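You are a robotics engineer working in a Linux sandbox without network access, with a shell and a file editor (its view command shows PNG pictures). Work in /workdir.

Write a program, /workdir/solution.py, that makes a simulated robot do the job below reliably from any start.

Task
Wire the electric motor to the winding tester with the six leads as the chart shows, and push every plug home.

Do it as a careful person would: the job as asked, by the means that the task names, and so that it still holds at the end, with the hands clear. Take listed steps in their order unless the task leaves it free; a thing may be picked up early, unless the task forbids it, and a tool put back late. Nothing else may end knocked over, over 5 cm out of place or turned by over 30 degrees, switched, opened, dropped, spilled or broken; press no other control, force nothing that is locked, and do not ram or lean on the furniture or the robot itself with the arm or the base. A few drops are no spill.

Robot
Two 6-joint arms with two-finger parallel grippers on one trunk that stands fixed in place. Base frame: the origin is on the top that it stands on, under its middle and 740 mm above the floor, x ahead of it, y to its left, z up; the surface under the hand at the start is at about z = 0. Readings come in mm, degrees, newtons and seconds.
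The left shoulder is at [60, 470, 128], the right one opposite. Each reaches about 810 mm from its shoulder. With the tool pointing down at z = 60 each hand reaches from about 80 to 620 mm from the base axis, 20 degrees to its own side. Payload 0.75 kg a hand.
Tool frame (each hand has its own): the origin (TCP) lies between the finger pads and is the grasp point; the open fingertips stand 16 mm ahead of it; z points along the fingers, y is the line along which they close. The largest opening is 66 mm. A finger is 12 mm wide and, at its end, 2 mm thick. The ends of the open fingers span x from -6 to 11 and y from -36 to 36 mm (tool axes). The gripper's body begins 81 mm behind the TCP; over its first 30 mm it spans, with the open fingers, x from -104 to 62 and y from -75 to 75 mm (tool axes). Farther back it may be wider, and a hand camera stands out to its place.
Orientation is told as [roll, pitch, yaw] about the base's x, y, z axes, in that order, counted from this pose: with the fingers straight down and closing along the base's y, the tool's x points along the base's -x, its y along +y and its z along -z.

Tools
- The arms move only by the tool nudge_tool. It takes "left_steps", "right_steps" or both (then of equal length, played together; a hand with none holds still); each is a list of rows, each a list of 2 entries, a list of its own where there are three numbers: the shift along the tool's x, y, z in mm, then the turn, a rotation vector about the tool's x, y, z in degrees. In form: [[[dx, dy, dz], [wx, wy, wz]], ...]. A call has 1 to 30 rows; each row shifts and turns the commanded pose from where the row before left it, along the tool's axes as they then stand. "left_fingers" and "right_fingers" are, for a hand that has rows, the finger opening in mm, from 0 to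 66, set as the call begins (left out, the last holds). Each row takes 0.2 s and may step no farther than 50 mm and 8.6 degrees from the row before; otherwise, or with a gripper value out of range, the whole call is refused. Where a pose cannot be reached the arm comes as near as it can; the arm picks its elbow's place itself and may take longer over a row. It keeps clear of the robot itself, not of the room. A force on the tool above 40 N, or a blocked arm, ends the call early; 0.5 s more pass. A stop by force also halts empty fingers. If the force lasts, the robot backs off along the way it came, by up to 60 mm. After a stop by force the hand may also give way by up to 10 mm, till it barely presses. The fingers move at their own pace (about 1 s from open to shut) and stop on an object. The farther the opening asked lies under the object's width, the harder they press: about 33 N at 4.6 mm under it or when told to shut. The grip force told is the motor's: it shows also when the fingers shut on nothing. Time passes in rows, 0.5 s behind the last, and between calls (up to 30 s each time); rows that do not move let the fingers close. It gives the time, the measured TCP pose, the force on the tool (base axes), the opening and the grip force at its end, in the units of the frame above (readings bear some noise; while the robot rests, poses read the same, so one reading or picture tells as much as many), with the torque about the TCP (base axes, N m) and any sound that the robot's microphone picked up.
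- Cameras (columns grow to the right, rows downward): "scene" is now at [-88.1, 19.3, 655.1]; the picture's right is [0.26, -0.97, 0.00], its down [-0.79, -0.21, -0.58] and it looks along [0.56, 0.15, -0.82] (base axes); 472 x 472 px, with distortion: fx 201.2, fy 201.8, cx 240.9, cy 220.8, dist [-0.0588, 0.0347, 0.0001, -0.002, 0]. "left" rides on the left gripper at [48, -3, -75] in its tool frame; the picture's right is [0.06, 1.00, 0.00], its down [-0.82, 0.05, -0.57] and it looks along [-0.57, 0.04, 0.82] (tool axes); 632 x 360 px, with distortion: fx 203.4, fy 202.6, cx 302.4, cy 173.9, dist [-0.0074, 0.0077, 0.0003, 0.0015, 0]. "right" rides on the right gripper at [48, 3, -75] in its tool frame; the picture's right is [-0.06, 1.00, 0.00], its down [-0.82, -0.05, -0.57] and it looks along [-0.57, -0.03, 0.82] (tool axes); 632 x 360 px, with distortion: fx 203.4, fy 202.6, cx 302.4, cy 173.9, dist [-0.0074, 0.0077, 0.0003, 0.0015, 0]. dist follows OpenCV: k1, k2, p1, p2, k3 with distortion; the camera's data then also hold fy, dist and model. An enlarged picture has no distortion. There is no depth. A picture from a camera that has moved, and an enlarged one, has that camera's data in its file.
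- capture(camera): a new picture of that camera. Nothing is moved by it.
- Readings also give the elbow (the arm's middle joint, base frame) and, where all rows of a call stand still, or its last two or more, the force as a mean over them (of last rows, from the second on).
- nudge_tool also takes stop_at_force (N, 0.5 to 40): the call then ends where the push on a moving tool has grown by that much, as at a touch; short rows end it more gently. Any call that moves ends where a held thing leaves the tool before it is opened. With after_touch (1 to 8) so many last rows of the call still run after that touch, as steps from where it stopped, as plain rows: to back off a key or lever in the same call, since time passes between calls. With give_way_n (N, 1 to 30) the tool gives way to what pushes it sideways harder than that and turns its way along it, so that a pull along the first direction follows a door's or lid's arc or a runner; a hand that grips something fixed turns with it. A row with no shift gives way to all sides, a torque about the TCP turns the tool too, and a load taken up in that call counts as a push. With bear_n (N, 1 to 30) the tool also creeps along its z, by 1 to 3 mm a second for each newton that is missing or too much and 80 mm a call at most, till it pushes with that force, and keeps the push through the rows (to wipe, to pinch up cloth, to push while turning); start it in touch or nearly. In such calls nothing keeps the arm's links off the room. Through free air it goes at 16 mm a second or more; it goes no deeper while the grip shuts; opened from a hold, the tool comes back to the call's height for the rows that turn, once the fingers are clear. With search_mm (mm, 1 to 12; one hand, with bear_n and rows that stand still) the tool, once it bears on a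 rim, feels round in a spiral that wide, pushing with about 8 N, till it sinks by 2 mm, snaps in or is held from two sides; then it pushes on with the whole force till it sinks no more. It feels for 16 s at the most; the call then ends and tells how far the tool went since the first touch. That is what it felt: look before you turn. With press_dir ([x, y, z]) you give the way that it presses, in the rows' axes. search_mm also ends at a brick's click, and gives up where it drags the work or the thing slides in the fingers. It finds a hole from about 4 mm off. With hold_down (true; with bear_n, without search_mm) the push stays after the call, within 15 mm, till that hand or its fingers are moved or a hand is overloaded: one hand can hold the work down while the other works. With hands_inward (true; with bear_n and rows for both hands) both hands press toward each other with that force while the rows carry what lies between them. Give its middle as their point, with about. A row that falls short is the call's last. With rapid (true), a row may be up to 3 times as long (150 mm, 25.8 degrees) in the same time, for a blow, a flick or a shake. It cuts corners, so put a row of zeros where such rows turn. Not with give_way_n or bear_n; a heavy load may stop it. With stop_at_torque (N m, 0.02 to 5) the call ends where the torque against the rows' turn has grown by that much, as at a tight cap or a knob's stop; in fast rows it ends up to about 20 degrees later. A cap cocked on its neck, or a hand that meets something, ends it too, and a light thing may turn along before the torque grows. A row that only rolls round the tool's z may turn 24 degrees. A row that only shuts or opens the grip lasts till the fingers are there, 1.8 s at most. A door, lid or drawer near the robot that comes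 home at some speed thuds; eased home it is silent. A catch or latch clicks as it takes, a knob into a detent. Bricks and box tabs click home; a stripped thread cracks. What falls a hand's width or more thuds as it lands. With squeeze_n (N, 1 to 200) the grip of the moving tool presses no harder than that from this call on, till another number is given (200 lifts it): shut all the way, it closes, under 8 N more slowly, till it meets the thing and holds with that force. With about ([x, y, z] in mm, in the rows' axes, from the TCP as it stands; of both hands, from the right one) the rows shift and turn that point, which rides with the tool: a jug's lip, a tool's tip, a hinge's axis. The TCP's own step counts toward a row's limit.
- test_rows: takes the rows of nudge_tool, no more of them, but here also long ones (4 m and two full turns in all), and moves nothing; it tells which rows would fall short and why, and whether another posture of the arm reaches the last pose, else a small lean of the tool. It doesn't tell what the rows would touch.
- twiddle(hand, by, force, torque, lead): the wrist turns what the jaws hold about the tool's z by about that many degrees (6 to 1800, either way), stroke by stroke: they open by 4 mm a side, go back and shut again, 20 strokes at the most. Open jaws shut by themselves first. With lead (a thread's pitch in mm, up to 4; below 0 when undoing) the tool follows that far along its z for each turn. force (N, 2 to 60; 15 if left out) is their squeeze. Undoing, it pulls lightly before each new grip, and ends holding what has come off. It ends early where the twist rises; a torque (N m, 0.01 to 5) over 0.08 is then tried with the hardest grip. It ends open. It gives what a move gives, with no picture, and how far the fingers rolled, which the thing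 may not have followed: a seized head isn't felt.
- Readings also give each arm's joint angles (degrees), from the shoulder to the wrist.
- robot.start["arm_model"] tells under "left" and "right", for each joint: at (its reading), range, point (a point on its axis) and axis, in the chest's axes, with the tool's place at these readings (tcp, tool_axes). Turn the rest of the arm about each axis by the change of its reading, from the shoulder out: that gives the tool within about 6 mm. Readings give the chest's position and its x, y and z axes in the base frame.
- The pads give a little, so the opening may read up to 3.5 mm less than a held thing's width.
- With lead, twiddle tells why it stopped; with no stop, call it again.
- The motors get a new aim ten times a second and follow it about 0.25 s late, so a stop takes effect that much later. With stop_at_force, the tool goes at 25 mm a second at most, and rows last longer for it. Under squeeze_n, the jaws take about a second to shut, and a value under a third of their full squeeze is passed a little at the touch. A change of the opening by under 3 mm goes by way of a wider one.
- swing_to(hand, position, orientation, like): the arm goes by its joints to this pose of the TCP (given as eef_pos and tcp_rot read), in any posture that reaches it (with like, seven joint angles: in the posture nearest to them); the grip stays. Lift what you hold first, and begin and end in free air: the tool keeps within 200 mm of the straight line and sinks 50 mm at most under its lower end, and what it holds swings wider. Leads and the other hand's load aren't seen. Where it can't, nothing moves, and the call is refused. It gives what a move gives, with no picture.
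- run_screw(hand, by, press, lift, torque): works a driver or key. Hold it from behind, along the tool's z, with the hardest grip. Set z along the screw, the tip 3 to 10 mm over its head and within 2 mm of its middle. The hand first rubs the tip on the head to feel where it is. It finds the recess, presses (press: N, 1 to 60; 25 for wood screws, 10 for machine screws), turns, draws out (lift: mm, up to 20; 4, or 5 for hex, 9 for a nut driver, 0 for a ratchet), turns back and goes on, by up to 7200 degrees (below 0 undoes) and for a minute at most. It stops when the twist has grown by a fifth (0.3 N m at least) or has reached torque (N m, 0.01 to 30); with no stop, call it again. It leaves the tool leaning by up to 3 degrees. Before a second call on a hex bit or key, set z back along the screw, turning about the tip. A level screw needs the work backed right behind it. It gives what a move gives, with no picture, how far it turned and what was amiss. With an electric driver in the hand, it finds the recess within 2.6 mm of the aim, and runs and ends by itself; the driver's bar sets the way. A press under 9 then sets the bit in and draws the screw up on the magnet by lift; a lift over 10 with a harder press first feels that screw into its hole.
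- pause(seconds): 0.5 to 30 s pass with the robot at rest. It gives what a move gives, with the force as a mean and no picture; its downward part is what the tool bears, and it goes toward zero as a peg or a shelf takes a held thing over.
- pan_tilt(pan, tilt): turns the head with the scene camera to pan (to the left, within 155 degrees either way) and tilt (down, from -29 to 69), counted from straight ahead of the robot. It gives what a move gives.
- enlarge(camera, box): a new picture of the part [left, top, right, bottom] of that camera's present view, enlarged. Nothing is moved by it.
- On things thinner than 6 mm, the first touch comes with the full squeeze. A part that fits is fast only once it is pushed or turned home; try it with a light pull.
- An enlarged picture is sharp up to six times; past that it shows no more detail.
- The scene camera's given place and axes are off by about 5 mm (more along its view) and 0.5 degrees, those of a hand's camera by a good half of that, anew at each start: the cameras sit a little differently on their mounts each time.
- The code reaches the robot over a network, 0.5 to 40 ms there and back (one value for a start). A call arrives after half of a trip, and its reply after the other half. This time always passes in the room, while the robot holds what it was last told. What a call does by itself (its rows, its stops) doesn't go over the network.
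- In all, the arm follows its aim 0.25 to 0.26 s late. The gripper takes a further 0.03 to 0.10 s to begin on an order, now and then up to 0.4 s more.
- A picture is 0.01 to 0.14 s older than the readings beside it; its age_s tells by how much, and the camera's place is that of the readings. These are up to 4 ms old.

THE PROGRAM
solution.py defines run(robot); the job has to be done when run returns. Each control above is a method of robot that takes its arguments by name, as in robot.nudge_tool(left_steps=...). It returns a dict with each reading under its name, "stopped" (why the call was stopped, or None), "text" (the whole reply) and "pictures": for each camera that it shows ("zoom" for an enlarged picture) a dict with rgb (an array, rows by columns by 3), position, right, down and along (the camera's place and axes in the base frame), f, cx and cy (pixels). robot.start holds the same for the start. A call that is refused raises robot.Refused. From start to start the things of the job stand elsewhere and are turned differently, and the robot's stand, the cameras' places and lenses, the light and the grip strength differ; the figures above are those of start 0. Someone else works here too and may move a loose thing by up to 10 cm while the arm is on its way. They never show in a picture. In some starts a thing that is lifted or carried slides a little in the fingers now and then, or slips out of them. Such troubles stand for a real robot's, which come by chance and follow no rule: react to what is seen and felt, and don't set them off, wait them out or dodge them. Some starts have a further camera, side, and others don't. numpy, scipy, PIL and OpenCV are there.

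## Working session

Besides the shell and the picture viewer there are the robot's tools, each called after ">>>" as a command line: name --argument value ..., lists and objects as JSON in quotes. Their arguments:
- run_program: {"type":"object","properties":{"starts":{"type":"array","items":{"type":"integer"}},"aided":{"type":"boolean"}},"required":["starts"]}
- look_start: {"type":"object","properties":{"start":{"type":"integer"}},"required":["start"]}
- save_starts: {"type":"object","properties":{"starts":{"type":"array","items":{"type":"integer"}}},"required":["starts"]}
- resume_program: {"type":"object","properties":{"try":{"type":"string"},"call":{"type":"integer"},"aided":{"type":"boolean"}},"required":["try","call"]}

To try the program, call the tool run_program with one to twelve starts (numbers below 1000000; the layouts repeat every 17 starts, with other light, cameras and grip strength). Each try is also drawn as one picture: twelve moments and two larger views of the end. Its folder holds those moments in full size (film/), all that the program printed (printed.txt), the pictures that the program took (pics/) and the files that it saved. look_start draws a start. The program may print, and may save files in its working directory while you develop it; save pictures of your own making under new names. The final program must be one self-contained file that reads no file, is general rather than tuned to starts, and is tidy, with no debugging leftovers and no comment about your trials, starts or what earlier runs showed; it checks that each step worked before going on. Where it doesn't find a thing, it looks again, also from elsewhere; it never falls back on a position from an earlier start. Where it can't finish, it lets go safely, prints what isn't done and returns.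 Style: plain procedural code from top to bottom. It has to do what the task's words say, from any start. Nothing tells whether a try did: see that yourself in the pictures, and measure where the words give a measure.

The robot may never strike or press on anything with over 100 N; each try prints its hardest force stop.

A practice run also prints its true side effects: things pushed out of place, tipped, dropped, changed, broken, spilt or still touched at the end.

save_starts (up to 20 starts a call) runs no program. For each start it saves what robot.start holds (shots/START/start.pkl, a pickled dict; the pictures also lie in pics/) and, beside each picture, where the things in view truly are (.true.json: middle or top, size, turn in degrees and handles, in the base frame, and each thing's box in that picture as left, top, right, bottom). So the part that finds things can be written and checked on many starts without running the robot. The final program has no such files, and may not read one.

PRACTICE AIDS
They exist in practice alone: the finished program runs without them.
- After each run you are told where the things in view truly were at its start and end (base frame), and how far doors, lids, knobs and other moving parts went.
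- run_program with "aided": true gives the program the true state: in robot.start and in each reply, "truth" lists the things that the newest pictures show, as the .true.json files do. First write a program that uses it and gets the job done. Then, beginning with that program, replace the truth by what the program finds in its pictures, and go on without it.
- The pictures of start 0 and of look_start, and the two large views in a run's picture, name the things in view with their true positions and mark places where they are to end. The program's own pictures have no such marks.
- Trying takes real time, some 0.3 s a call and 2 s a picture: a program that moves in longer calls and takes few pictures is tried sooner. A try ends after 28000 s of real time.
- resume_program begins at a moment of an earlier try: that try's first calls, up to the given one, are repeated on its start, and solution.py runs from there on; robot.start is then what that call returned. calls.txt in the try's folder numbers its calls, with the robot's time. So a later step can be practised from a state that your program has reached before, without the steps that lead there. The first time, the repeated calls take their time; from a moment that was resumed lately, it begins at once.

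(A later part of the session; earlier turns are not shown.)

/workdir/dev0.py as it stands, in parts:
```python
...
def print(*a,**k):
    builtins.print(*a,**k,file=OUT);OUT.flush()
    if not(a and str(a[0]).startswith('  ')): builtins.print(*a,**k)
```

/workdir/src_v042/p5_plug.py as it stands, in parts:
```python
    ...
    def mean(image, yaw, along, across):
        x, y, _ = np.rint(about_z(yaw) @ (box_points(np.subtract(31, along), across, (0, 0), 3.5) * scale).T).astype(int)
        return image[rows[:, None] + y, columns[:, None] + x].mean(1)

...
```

View /workdir/v/a.png

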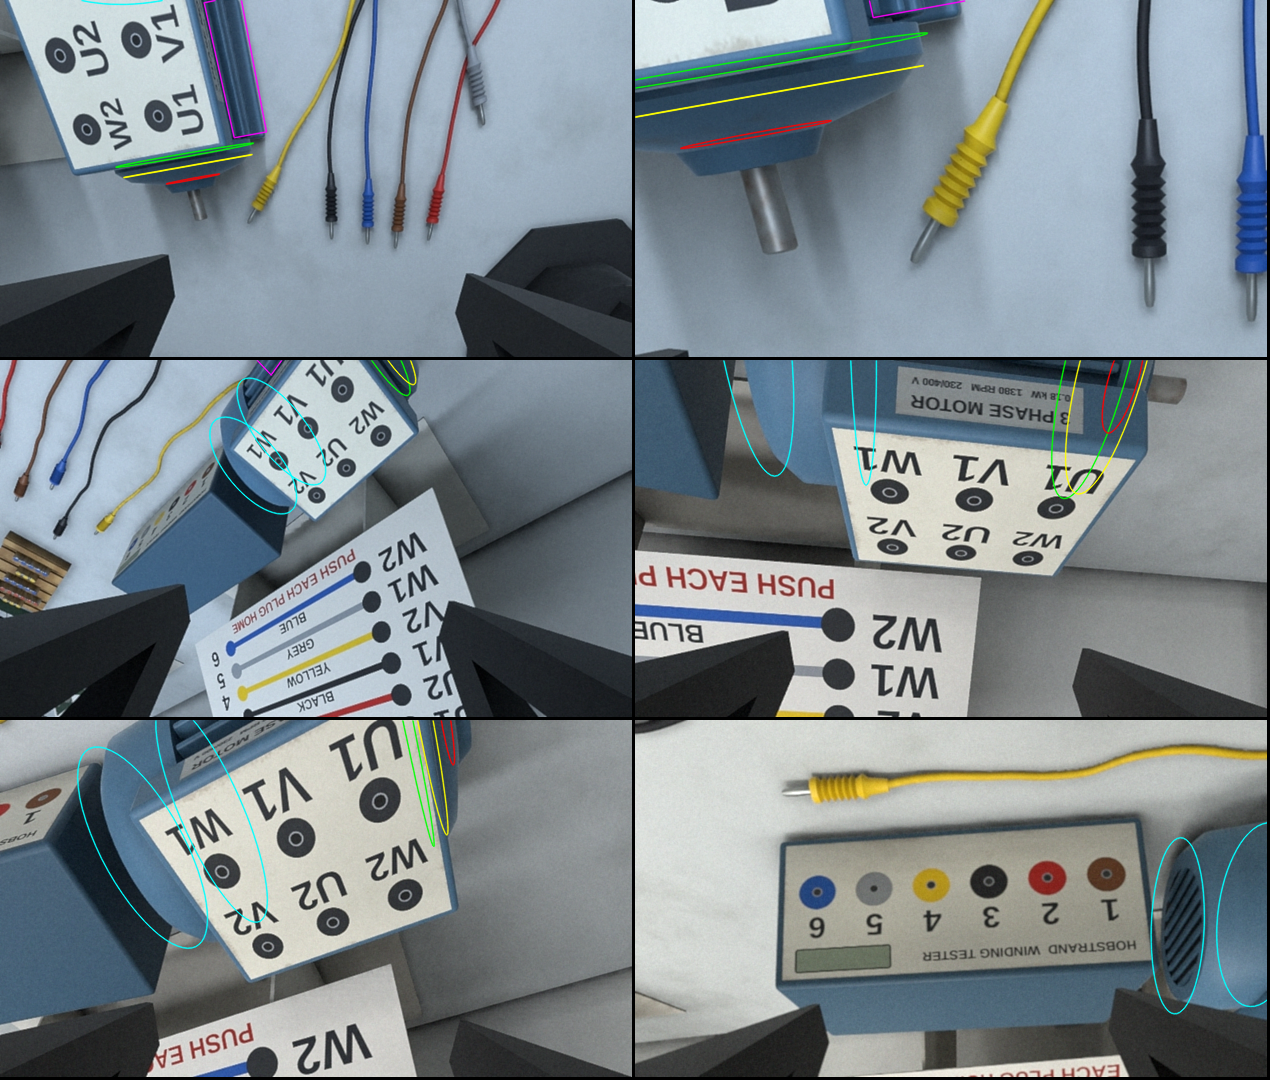

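```bash
cd /workdir && cat > ps.py <<'E'
# ps.py RUNPATTERN : one line per stroke
import re,sys,glob
for f in sorted(sum((glob.glob('runs/%s/out.txt'%p) for p in sys.argv[1:]),[])):
    cur=None;rows=[];out=[]
    def flush():
        global rows
        if rows:
            d=[r[3] for r in rows];ok='snap' in rows[-1][5]
            if not ok and len(rows)>5 or len(rows)>17: out.append('%s n%d d%.1f lat(%.1f,%.1f) F%.0f %s'%(cur,len(rows),d[-1],rows[-1][1],rows[-1][2],rows[-1][4],rows[-1][5]))
        rows=[]
    for l in open(f):
        if l.startswith('   push'):
            v=[float(x) for x in re.findall(r'-?\d+\.?\d*',l)];r=(v[0],v[1],v[2],v[3],v[7],l.split()[-1] if l.split()[-1].isalpha() else '')
            if rows and r[0]==0 and rows[-1][0]>3: flush()
            rows.append(r)
        else:
            flush()
            if '==' in l: cur=' '.join(l.split()[1:3])
    print(f[5:16],'; '.join(out))
E
python ps.py '042*' '043*'; sed -n '/== tester yellow 4/,/gap/p' runs/043_start49/out.txt | cut -c1-110 | grep -v "on table\|pic"
```

```text
042_start33 tester brown n7 d10.5 lat(0.1,0.8) F-6 ; motor red n7 d8.6 lat(0.2,0.6) F-4 ; motor blue n18 d16.2 lat(-0.5,0.1) F-20 snap
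042_start36 tester yellow n7 d8.0 lat(0.2,2.6) F-6 
042_start39 tester brown n7 d-0.4 lat(1.0,-1.0) F-12 ; tester brown n21 d17.1 lat(-0.1,-0.3) F-20 snap; motor yellow n7 d10.4 lat(-0.1,0.8) F-3 ; motor grey n7 d-0.3 lat(-0.6,-0.5) F-12 
042_start44 
043_start40 motor red n7 d10.6 lat(-0.1,0.6) F-6 ; motor blue n7 d-0.2 lat(0.1,-0.7) F-10 ; motor brown n6 d6.8 lat(0.0,0.1) F-2 
043_start42 motor yellow n7 d9.1 lat(-0.2,1.0) F-3 ; motor grey n7 d7.7 lat(0.2,0.3) F-4 ; motor red n8 d10.7 lat(-0.0,1.0) F-8 ; motor black n7 d9.4 lat(-0.2,0.6) F-6 ; motor brown n7 d9.2 lat(0.3,0.9) F-5 
043_start43 motor yellow n8 d0.7 lat(-0.2,-0.0) F-9 ; motor grey n7 d0.1 lat(-0.2,0.1) F-10 
043_start45 motor red n6 d-1.0 lat(-0.5,-0.0) F-12 ; motor red n9 d8.0 lat(-0.5,1.2) F-3 
043_start46 tester yellow n16 d11.9 lat(0.5,-0.7) F-22 ; motor yellow n18 d16.3 lat(-0.1,0.4) F-22 snap; motor red n7 d-0.2 lat(-0.8,-0.2) F-15 ; motor red n8 d7.6 lat(-0.2,0.6) F-4 ; motor black n6 d7.8 lat(-0.3,0.5) F-4 ; motor blue n6 d9.8 lat(-0.0,0.8) F-8 
043_start47 motor yellow n6 d7.8 lat(0.2,0.8) F-3 ; motor red n8 d9.6 lat(-0.2,0.9) F-5 ; motor blue n7 d-0.1 lat(-0.0,-0.2) F-9 
043_start48 
043_start49 tester brown n7 d0.4 lat(1.3,-0.0) F-10 ; tester brown n7 d1.0 lat(0.8,0.1) F-11 ; tester yellow n6 d-0.0 lat(0.6,-0.3) F-15 ; tester yellow n8 d0.8 lat(0.5,-0.1) F-13 
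   == tester yellow 4
   candidate 0.47 [ 167.5 -177.5    6. ] 282.0
   grasp 33.0 (28, 0, 0)
   closed 10.8 [0.6  0.37 0.81] [-0.8  1.6 10.2] yellow
   held 0.97 [-24.34  -0.06  25.85] [-50.94  -0.1   26.25] [-24.23   0.    26.02]
   face 1.00 of 0.61 [0.19 0.38 0.24] [ 0.06 -0.05 -0.08]
   roll -15
   roll -15
   held 0.95 [-24.38  -0.29  25.85] [-51.    -0.45  26.11] [-24.34  -0.06  25.85]
   socket 0.52 [ 0.6  0.8 -0. ]
   rim 0.74 [-0.03 -0.35 -1.02]
   rim 0.77 [-0.02 -0.08 -0.2 ]
   push 0.0 [-0.29  0.39 -1.46] [ 0.01  0.2  -0.15] -2.4225656702998197 
   push 0.0 [ 0.06  0.03 -0.39] [ 0.01  0.17 -0.17] -6.972271155750996 
   push 1.4 [ 0.17 -0.03 -0.31] [ 0.01  0.09 -0.18] -5.9506590069807075 
   push 4.3 [ 0.51 -0.31 -0.23] [-0.01 -0.19 -0.09] -10.743046654873755 
   push 7.0 [ 0.53 -0.4  -0.12] [-0.03 -0.5   0.03] -11.404793311130065 
   push 7.0 [ 0.58 -0.35 -0.03] [-0.05 -0.83  0.13] -15.43424363487578 
   push 0.0 [0.02 0.57 1.21] [-0.   -0.08  0.27] -1.8648289499024222 
   push 2.7 [1.47 2.38 6.69] [-0.07 -1.07  1.24] -2.171419171478742 
   roll -15
   held 0.96 [-24.5   -0.3   25.45] [-51.29  -0.52  25.54] [-24.38  -0.29  25.85]
   socket 0.54 [ 0.6  0.6 -0. ]
   rim 0.82 [-0.06 -0.1  -0.42]
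   rim 0.82 [-0.01 -0.02 -0.06]
   push 0.0 [-1.3  -0.57 -3.23] [0.04 0.57 0.45] -2.833972079437368 
   push 0.0 [ 0.68  0.17 -1.22] [0.02 0.27 0.28] -1.8563646135232144 
   push 0.0 [ 0.35 -0.37 -0.09] [0.   0.05 0.41] -3.609202129054798 
   push 1.3 [ 0.34 -0.71  0.  ] [-0.01 -0.2   0.71] -3.538620736184563 
   push 4.2 [ 0.62 -0.53  0.18] [-0.04 -0.57  0.89] -8.248809452069473 
   push 6.9 [ 0.45 -0.08  0.7 ] [-0.05 -0.8   0.87] -11.313728223386667 
   push 7.0 [ 0.51 -0.15  0.81] [-0.07 -1.07  0.87] -13.16276607403358 
   push 7.0 [ 0.5 -0.1  0.8] [-0.09 -1.33  0.86] -12.940412170912866 
   push 0.0 [0.4  0.27 0.41] [-0.01 -0.22  0.08] -1.8789357417027337 
   push 2.7 [0.62 2.44 5.43] [-0.05 -0.81  1.18] -2.943222651361332 
   push 0.0 [-0.15  1.34  7.1 ] [-0.06 -0.89  1.86] -3.483250123974993 
   roll -15
   held 0.93 [-24.55  -0.31  25.38] [-51.35  -0.46  25.42] [-24.5   -0.3   25.45]
   socket 0.54 [ 0.6  1.  -0. ]
   rim 0.82 [-0.13 -0.29 -0.83]
   rim 0.86 [-0.02 -0.06 -0.15]
   push 0.0 [-1.23 -1.26 -3.57] [0.03 0.44 0.77] -0.7000845135094497 
   push 1.9 [-1.46 -0.2  -1.1 ] [0.08 1.12 1.06] -3.2538428249541247 
   push 1.2 [0.32 1.51 1.06] [0.08 1.16 0.29] -3.5652936204311234 
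   push 0.9 [0.03 0.84 3.3 ] [ 0.08  1.24 -0.13] -5.347628514157579 
   push 0.6 [0.14 0.85 4.2 ] [ 0.08  1.26 -0.56] -6.332489632402363 
   push 2.2 [0.39 1.   4.99] [ 0.08  1.19 -1.1 ] -6.109756973612385 
   push 4.0 [0.27 1.03 7.86] [ 0.07  1.16 -1.64] -5.7829900087816 
   push 2.7 [0.06 0.98 9.31] [ 0.08  1.22 -2.13] -5.018820243394013 
   push 3.6 [ 0.23  1.14 10.72] [ 0.08  1.22 -2.72] -9.165606719773635 
   push 4.5 [ 0.18  1.05 11.31] [ 0.08  1.22 -3.27] -11.49638206913897 
   push 6.6 [ 0.21  1.27 12.23] [ 0.07  1.24 -3.92] -12.629236048907119 
   push 8.2 [ 0.31  1.13 15.7 ] [ 0.07  1.17 -4.52] -11.286346568165353 snap
   face 1.00 of 0.76 [-0.24 -0.29 -0.5 ] [-0.03  0.04  0.03]
   gap 0.51 [0.  0.5 0.5]
```

```bash
cd /workdir && cat > ps2.py <<'E'
import re,sys,glob,numpy as np
np.set_printoptions(precision=1,suppress=True,linewidth=200)
for f in sorted(sum((glob.glob('runs/%s/out.txt'%p) for p in sys.argv[1:]),[])):
    S=[];rows=None
    for l in open(f):
        if '==' in l: cur=l.split()[1:3]
        if l.startswith('   socket'): rows=[];S.append((cur,rows))
        if l.startswith('   push') and rows is not None:
            v=[float(x) for x in re.findall(r'-?\d+\.?\d*',l)];rows.append(v[:4]+[v[7],'snap' in l])
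    for face in ('tester','motor'):
        ok=[];bad=[]
        for cur,rows in S:
            if cur[0]!=face or not rows: continue
            R=np.array(rows)
            if R[:,5].any():
                m=(R[:,3]>5)&(R[:,3]<12);ok.append(R[m,1:3].mean(0) if m.any() else [np.nan]*2)
            else:
                k=R[:,0].argmax();m=R[:k+1,3]>-1.2;bad.append('%s(%.1f,%.1f)d%.0f'%(cur[1][:3],*R[:k+1][m][0,1:3],R[k,3]) if m.any() else cur[1][:3]+' d%.1f'%R[k,3])
        print(f[5:16],face[0],'in',np.nanmean(ok,0),'sd',np.nanstd(ok,0),*bad)
E
python ps2.py '042*' '043*'
```

```text
042_start33 t in [0.1 0.8] sd [0.2 0.3]
042_start33 m in [-0.1  0.1] sd [0.3 0.2]
042_start36 t in [0.1 1. ] sd [0.2 0.3]
042_start36 m in [-0.1  0.2] sd [0.3 0.2]
042_start39 t in [-0.   0.9] sd [0.3 0.3] bro(-0.5,-0.2)d-0
042_start39 m in [-0.3  0.5] sd [0.3 0.2] gre(-0.3,-0.8)d-0
042_start44 t in [0.1 0.5] sd [0.1 0.2]
042_start44 m in [-0.3  0.2] sd [0.1 0.2]
043_start40 t in [-0.1  0.4] sd [0.2 0.3]
043_start40 m in [-0.1  0.1] sd [0.1 0.1] blu(1.0,-0.5)d-0
043_start42 t in [-0.2  0.6] sd [0.2 0.4]
043_start42 m in [-0.1  0.4] sd [0.2 0.3]
043_start43 t in [-0.1  0.7] sd [0.2 0.2]
043_start43 m in [-0.1  0.4] sd [0.2 0.2] yel(-0.5,0.2)d1 gre(0.2,-0.3)d-0
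043_start45 t in [-0.1  0.3] sd [0.2 0.3]
043_start45 m in [-0.2  0.1] sd [0.2 0.1] red(-0.5,-0.1)d-1
043_start46 t in [0.2 0.7] sd [0.2 0.3] yel(0.0,0.1)d12
043_start46 m in [-0.3  0.2] sd [0.1 0.3] red(-0.3,-0.1)d-0
043_start47 t in [-0.   0.3] sd [0.2 0.4]
043_start47 m in [-0.2  0. ] sd [0.2 0.3] blu(0.3,-0.1)d-0
043_start48 t in [0.2 0.7] sd [0.3 0.5]
043_start48 m in [-0.2  0.2] sd [0.1 0.3]
043_start49 t in [0.5 1.2] sd [0.2 0.2] bro(-0.6,0.5)d0 bro(-0.9,-0.5)d1 yel(0.1,0.0)d-0 yel(0.3,-0.4)d1
043_start49 m in [0.1 0.1] sd [0.1 0.2]
```

```bash
cd /workdir && ls && wc -l src/*.py
```

```text
an1.py
an2.py
an3.py
cal.pkl
dev0.py
e1.py
e10.py
e11.py
e12.py
e13.py
e14.py
e15.py
e16.py
e17.py
e18.py
e19.py
e2.py
e20.py
e21.py
e22.py
e23.py
e24.py
e25.py
e26.py
e27.py
e28.py
e29.py
e3.py
e30.py
e31.py
e4.py
e5.py
e6.py
e7.py
e8.py
e9.py
edges.pkl
faces.pkl
feas.py
feas2.py
fr.pkl
full.py
fv.py
kin.py
lg.sh
lib0.py
mk.py
mont.py
mv.py
obs.pkl
off.py
pics
pr.py
pr2.py
pr3.py
probe_d.pkl
ps.py
ps2.py
runs
shots
sl.sh
solution.py
src
src_v018
src_v030
src_v032
src_v034
src_v037
src_v042
start0
sv.py
t1.py
t10.py
t11.py
t12.py
t13.py
t14.py
t15.py
t16.py
t17.py
t18.py
t19.py
t2.py
t20.py
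t21.py
t22.py
t23.py
t24.py
t25.py
t26.py
t27.py
t28.py
t29.py
t3.py
t30.py
t31.py
t32.py
t33.py
t34.py
t4.py
t5.py
t6.py
t7.py
t8.py
t9.py
tr.py
v
vis.py
wv.py
  203 src/p1_arm.py
  176 src/p2_face.py
  114 src/p3_calib.py
  161 src/p4_room.py
  159 src/p5_plug.py
  180 src/p6_pick.py
  195 src/p7_insert.py
  174 src/p8_job.py
 1362 total
```

```bash
cd /workdir && cat src/p1*.py src/p4*.py
```

```text
"""Wire the motor to the winding tester. Lengths are in mm, angles in degrees."""
from itertools import islice, product

import cv2
import numpy as np
from scipy.optimize import least_squares

UP = np.array([0., 0., 1.])
JOINTS = [0, 1, 3, 4, 5, 6]
LEAN = 11.31                           # of the upper arm when the shoulder reads zero
CAMERA = np.array([48., 0., -75.])     # tool frame
TIP = np.array([9.6, 0., 16.])         # leading corner of the fingertips, tool frame


# ---------------------------------------------------------------- geometry

def unit(v):
    return np.asarray(v, float) / np.linalg.norm(v)


def score_of(trial):
    return trial[0]


def turn(vector):
    return cv2.Rodrigues(np.radians(np.asarray(vector, float)))[0]


def turn_of(matrix):
    return np.degrees(cv2.Rodrigues(matrix)[0].ravel())


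def about_y(angle):
    c, s = np.cos(np.radians(angle)), np.sin(np.radians(angle))
    return np.array([[c, 0, s], [0, 1, 0], [-s, 0, c]])


def about_z(angle):
    c, s = np.cos(np.radians(angle)), np.sin(np.radians(angle))
    return np.array([[c, -s, 0], [s, c, 0], [0, 0, 1]])


def heading(v):
    return np.degrees(np.arctan2(v[1], v[0]))


def turn_onto(a, b):
    """The least turn that brings one direction onto another."""
    axis = np.cross(a, b)
    return turn(axis * np.degrees(np.arctan2(np.linalg.norm(axis), a @ b)) / (np.linalg.norm(axis) + 1e-12))


def tool_axes(yaw, tilt, lean=0.):
    """Fingers down, tilted forward along the heading yaw and leant about that heading."""
    return about_z(yaw) @ turn([lean, 0, 0]) @ about_y(180 - tilt)


def links(arm, q):
    """The tool's place and axes, and a point on and the direction of each joint's axis."""
    upper, fore, hand = arm["lengths"]
    a = about_z(q[0])
    b = a @ about_y(q[1] + q[2])
    c = b @ about_z(q[3])
    axes = c @ about_y(q[4]) @ about_z(q[5])
    elbow = arm["shoulder"] + upper * (a @ about_y(q[1] + LEAN))[:, 2]
    wrist = elbow + fore * b[:, 2]
    return (wrist + hand * axes[:, 2], axes,
            np.array([arm["shoulder"], arm["shoulder"], elbow, wrist, wrist, wrist]),
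            np.array([a[:, 2], a[:, 1], a[:, 1], b[:, 2], c[:, 1], axes[:, 2]]))


def forward(arm, q):
    return links(arm, q)[:2]


def postures(arm, place, axes):
    """The joint angles that give a pose, whatever the joints' ranges."""
    upper, fore, hand = arm["lengths"]
    d = place - hand * axes[:, 2] - arm["shoulder"]
    r = np.linalg.norm(d)
    if not 60 < r < upper + fore - 0.1:
        return []
    slope = np.degrees(np.arctan2(np.hypot(d[0], d[1]), d[2]))
    first = slope - np.degrees(np.arccos((upper**2 + r**2 - fore**2) / (2 * upper * r))) - LEAN
    second = slope + np.degrees(np.arccos((fore**2 + r**2 - upper**2) / (2 * fore * r)))
    w = (about_z(heading(d)) @ about_y(second)).T @ axes
    return [np.array([heading(d), first, second - first, heading(s * w[:2, 2]),
                      s * np.degrees(np.arccos(np.clip(w[2, 2], -1, 1))),
                      heading([-s * w[2, 0], s * w[2, 1]])]) for s in (1, -1)]


def nearest_posture(arm, place, axes, near):
    found = [near + (q - near + 180) % 360 - 180 for q in postures(arm, place, axes)]
    return min(found, key=lambda q: np.abs(q - near).sum(), default=None)


def joint_room(arm, q):
    """How far a true posture stays from the joints' ends and from a stretched wrist."""
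    read = q - arm["offset"]
    return min((read - arm["range"][:, 0]).min(), (arm["range"][:, 1] - read).min(), q[4] - 15)


def inverse(arm, place, axes, room=3.):
    found = postures(arm, place, axes)
    if not found:
        return None
    q = (found[0] - arm["offset"] + 180) % 360 - 180 + arm["offset"]
    return q if joint_room(arm, q) >= room else None


# ---------------------------------------------------------------- the arms

def make_arm(robot, name):
    model = robot.start["arm_model"][name]
    points = np.array(model["point"]) + robot.start["chest position"]
    ends = [points[1], points[3], points[5], np.add(model["tcp"], robot.start["chest position"])]
    side = 1 if name == "left" else -1
    arm = dict(robot=robot, name=name, side=side, shoulder=points[1],
               lengths=np.round(np.linalg.norm(np.diff(ends, axis=0), axis=1)),
               range=np.array(model["range"])[JOINTS], signs=np.array([-side, 1, 1, -side, 1, -side]),
               offset=np.zeros(6), mount=np.zeros(6), heard="")
    take_readings(arm, robot.start)
    arm["aim"] = aim_for(arm, arm["read"], 0)
    return arm


def take_readings(arm, reply):
    name = arm["name"]
    roll, pitch, yaw = reply[name + "_tcp_rot"]
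    arm["read pose"] = (np.array(reply[name + "_eef_pos"]),
                        about_z(yaw) @ about_y(pitch) @ turn([roll, 0, 0]) @ about_y(180))
    angles = np.array(reply[name + "_joint angles"])[JOINTS] * arm["signs"]
    finer = nearest_posture(arm, *arm["read pose"], angles)
    arm["read"] = angles if finer is None or np.abs(finer - angles).max() > 2 else finer
    arm["force"] = np.array(reply[name + "_ft_force"])
    arm["width"] = reply[name + "_grip_width"]
    arm["heard"] += str(reply.get("heard", ""))
    arm["reply"] = reply


def posture(arm):
    return arm["read"] + arm["offset"]


def pose(arm):
    return forward(arm, posture(arm))


def friction_band(arm, q):
    """By how much the aim must lead each joint, moving down and moving up, against sag and friction."""
    _, axes, points, _ = links(arm, q)
    middles = np.array([points[1:3].mean(0), points[2:4].mean(0), points[3] + 85 * axes[:, 2]])
    load = (middles - points[1]) @ about_z(q[0])[:, 0] @ [0.0078, 0.0078, 0.0088]
    return (np.array([-0.15, -0.28 - 0.28 * load, -0.74, -0.12, -0.2, -0.15]),
            np.array([0.15, 0.33 - 0.08 * load, -0.02, 0.12, 0.2, 0.15]))


def aim_for(arm, q, step):
    """The aim that leaves the arm in the true posture q after a step of its joints."""
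    down, up = friction_band(arm, q)
    return q - arm["offset"] + (up + down) / 2 + np.clip(step / 0.05, -1, 1) * (up - down) / 2


def rows_through(arm, aims):
    """Rows that carry the commanded pose through these joint aims."""
    rows = []
    for a, b in zip([arm["aim"]] + aims, aims):
        count = 1
        while True:
            poses = [forward(arm, a + (b - a) * i / count) for i in range(count + 1)]
            steps = np.array([[one[1].T @ (two[0] - one[0]), turn_of(one[1].T @ two[1])]
                              for one, two in zip(poses, poses[1:])])
            if (np.linalg.norm(steps, axis=2) < [49, 8.4]).all():
                break
            count += 1
        rows += steps.tolist()
    return rows


def send(arm, aims, fingers=None, rest=0, **options):
    """Move through joint aims. Tells whether the call ran to its end."""
    rows = rows_through(arm, aims) + [[[0, 0, 0], [0, 0, 0]]] * rest
    if fingers is not None:
        options[arm["name"] + "_fingers"] = fingers
    for i in range(0, len(rows), 30):
        reply = arm["robot"].nudge_tool(**{arm["name"] + "_steps": rows[i:i + 30]}, **options)
        take_readings(arm, reply)
        if reply["stopped"]:
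            print(arm["name"], "hand:", reply["stopped"])
            arm["aim"] = arm["read"].copy()
            return False
    arm["aim"] = aims[-1] if aims else arm["aim"]
    return True


def follow(arm, path, fingers=None, rest=0, free=True, **options):
    """Move through true postures. A miss in free air tells how far the aim is off what it is taken for."""
    aims = [aim_for(arm, q, q - last) for last, q in zip([posture(arm)] + path, path)]
    if not send(arm, aims, fingers, rest, **options):
        return False
    if free:
        arm["aim"] = arm["aim"] - 0.75 * np.clip(path[-1] - posture(arm), -2, 2)
    return True


# ---------------------------------------------------------------- keeping clear

def box_points(xs, ys, zs, step=16):
    grids = [np.linspace(a, b, int(np.ceil(abs(b - a) / step)) + 1) for a, b in (xs, ys, zs)]
    return np.array(np.meshgrid(*grids)).reshape(3, -1).T


HAND = np.vstack([box_points((-25, 18), (-75, 75), (-98, -72)), box_points((-65, 12), (-28, 28), (-140, -108)),
                  box_points((-112, -65), (-21, 21), (-138, -97)), box_points((38, 62), (-8, 8), (-90, -70)),
                  box_points((-30, 30), (-35, 35), (-220, -140), 30)])
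FINGER = np.array([(x, y, z) for z, xs, thick in ((16, (0, 9.6), 2), (2, (-6, 14), 7), (-18, (-14, 20), 13),
                                                  (-40, (-24, 27), 20), (-60, (-22, 22), 20))
                   for x in xs for y in (0, thick)])
# Boxes round the devices, in their faces' axes: left, right, bottom, top, back, front.
BULK = [(TESTER, (-120, 120, -43, 67, -110, 0)), (MOTOR, (-62, 62, -60, 44, -40, 0)),
        (MOTOR, (-78, 105, -72, 52, -146, -45)), (MOTOR, (-78, 105, -52, 32, -146, -21)),
        (MOTOR, (-106, -78, -17, -3, -90, -76))]
ROOM = dict(place=np.zeros(3), turned=np.eye(3))
POLE = (ROOM, (-110, 12, -32, 32, 0, 700))
SURROUNDINGS = [POLE, (ROOM, (-500, 1000, 578, 1000, 0, 1000))]      # with the side wall as near as it can be
LEAD = 470.                            # how far apart a lead's plugs may be taken
AMPLE = np.array([25., 80, 0, 0])      # the room that a hand should have on its way


def note_surroundings():
    """Put boxes round the side wall, the chart and the poster, which belong to the motor's workplace."""
    x, y, _ = MOTOR["place"]
    SURROUNDINGS[1:] = [(ROOM, box) for box in ((-500, 1000, max(578, y + 390), 1000, 0, 1000),
                                                (x + 80, 1000, y - 500, y + 70, 0, 450),
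                                                (x - 40, 1000, -1000, y - 660, 0, 450))]


def hand_points(opening):
    finger = FINGER + [0, opening / 2, 0]
    return np.vstack([HAND, finger, finger * [1, -1, 1]])


def plugged_bulk(length):
    return [(face, (u - 7, u + 7, v - 7, v + 7, 0, length))
            for face in (TESTER, MOTOR) for u, v, _ in face["sockets"][list(face["plugged"])]]


def room_at(points, bulk):
    """The least distance from these points to the boxes."""
    least = np.inf
    for face, box in bulk:
        if "place" not in face:
            continue
        local = (points - face["place"]) @ face["turned"]
        beyond = np.maximum(np.array(box[::2]) - local, local - box[1::2])
        least = min(least, (np.linalg.norm(np.maximum(beyond, 0), axis=1) + np.minimum(beyond.max(1), 0)).min())
    return least


def base_room(points):
    """The least distance from these points to the drums that the arms stand on."""
    return np.maximum(np.hypot(points[:, 0] - 60, np.abs(points[:, 1]) - 470) - 112, points[:, 2] - 82).min()


def free_room(points):
    """How far these points stay from the devices, the plugs in them, the robot and the surroundings."""
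    return min(room_at(points, BULK + SURROUNDINGS + plugged_bulk(50)), base_room(points))


def arm_room(arm, q):
    """How far the arm's links stay from the devices and the surroundings."""
    elbow, wrist = links(arm, q)[2][2:4]
    bend = arm["shoulder"] + 300 * (about_z(q[0]) @ about_y(q[1]))[:, 2]
    return min(room_at(bend[None], SURROUNDINGS) - 58, room_at(np.linspace(elbow, wrist, 6), BULK + SURROUNDINGS) - 42)


def reachable(arm, place, axes, opening, margin):
    """Whether the arm can take a pose and leave a margin round the hand, also by the robot's own reckoning."""
    q, points = inverse(arm, place, axes, 4), hand_points(opening)
    if q is None or arm_room(arm, q) < 0 or free_room(place + points @ axes.T) < margin:
        return False
    place, axes = forward(arm, q - arm["offset"])
    return base_room(place + points @ axes.T) > 3


def room(arm, q, opening):
    """The room round the hand and a plug in it, their height, the room round the arm and the slack of a fixed lead."""
    place, axes = forward(arm, q)
    points, slack = hand_points(opening), LEAD
    if "plug" in arm:
        tip, way = arm["plug"]
        points = np.vstack([points, tip, tip - 62 * way])
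        if arm["anchor"] is not None:
            slack = LEAD - np.linalg.norm(place + axes @ points[-1] - arm["anchor"])
    points = place + points @ axes.T
    return np.array([free_room(points), points[:, 2].min(), arm_room(arm, q), slack])


def straight(arm, start, goal, step=25):
    """Postures along the straight line between two postures."""
    (a, a_axes), (b, b_axes) = forward(arm, start), forward(arm, goal)
    whole = turn_of(b_axes @ a_axes.T)
    count, path = int(max(np.linalg.norm(b - a) / step, np.linalg.norm(whole) / 8)) + 1, [start]
    for part in np.arange(1, count + 1) / count:
        path.append(nearest_posture(arm, a + part * (b - a), turn(part * whole) @ a_axes, path[-1]))
    return path[1:]


def narrowness(arm, path, opening, wanted, least):
    """What it costs that a path has less room than wanted. Less than the least isn't allowed."""
    rooms = np.min([room(arm, q, opening) for q in path], 0)
    return np.maximum(wanted - rooms, 0) @ [30, 8, 30, 30] if (rooms >= least).all() else np.inf


def ways_out(arm, q, opening, least):
    """Straight paths up and away from a posture, each with its cost."""
    place, axes = forward(arm, q)
    wanted, asides = np.minimum(AMPLE, room(arm, q, opening) - 2), [(0, 0, 0), (-70, 0, 0)]
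    if "plug" in arm and arm["anchor"] is not None:
        asides += [(0, far * np.sign(arm["anchor"][1] - place[1]), 0) for far in (60, 130)]
    found = [(0, [q])]
    for up, aside in product((25, 50, 90, 150, 230), asides):
        end = nearest_posture(arm, place + up * UP + aside, axes, q)
        if end is not None and joint_room(arm, end) >= min(0, joint_room(arm, q)):
            path = straight(arm, q, end, 35)
            found.append((up + np.linalg.norm(aside) + narrowness(arm, path, opening, wanted, least), [q] + path))
    return found


def route(arm, goal, opening):
    """The way up, across and down that best keeps clear of things, passes over the leads and stretches none."""
    ends = [room(arm, q, opening) for q in (posture(arm), goal)]
    if (ends[1] < (0, 0, 0, -25)).any():
        return None
    least, best = np.minimum((4, 5, 0, -10), np.min(ends, 0) - 2), (np.inf, None)
    pairs = product(*(ways_out(arm, q, opening, least) for q in (posture(arm), goal)))
    for cost, up, down in sorted(((a + b, up, down) for (a, up), (b, down) in pairs), key=score_of)[:150]:
        if cost >= best[0]:
            break
        across = np.linspace(up[-1], down[-1], int(np.abs(up[-1] - down[-1]).max() / 3.5) + 2)
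        best = min(best, (cost + narrowness(arm, across, opening, AMPLE, least), up[1:] + down[::-1]), key=score_of)
    return best[1]


def travel(arm, goal, fingers=None):
    path = None if goal is None else route(arm, goal, fingers or arm["width"])
    return path is not None and follow(arm, path, fingers, rest=1)


def slide(arm, place, axes, step=20, **options):
    """Move the tool along a straight line."""
    goal = nearest_posture(arm, place, axes, posture(arm))
    return goal is not None and follow(arm, straight(arm, posture(arm), goal, step), **options)


def settle(arm, place, axes, point, way, tolerance):
    """Slide to a pose until a point of the tool is on its line along way, correcting what friction leaves."""
    for _ in range(4):
        if not slide(arm, place, axes):
            return False
        now, now_axes = pose(arm)
        if np.linalg.norm(np.cross(now + now_axes @ point - place - axes @ point, way)) < tolerance:
            break
    return True
```

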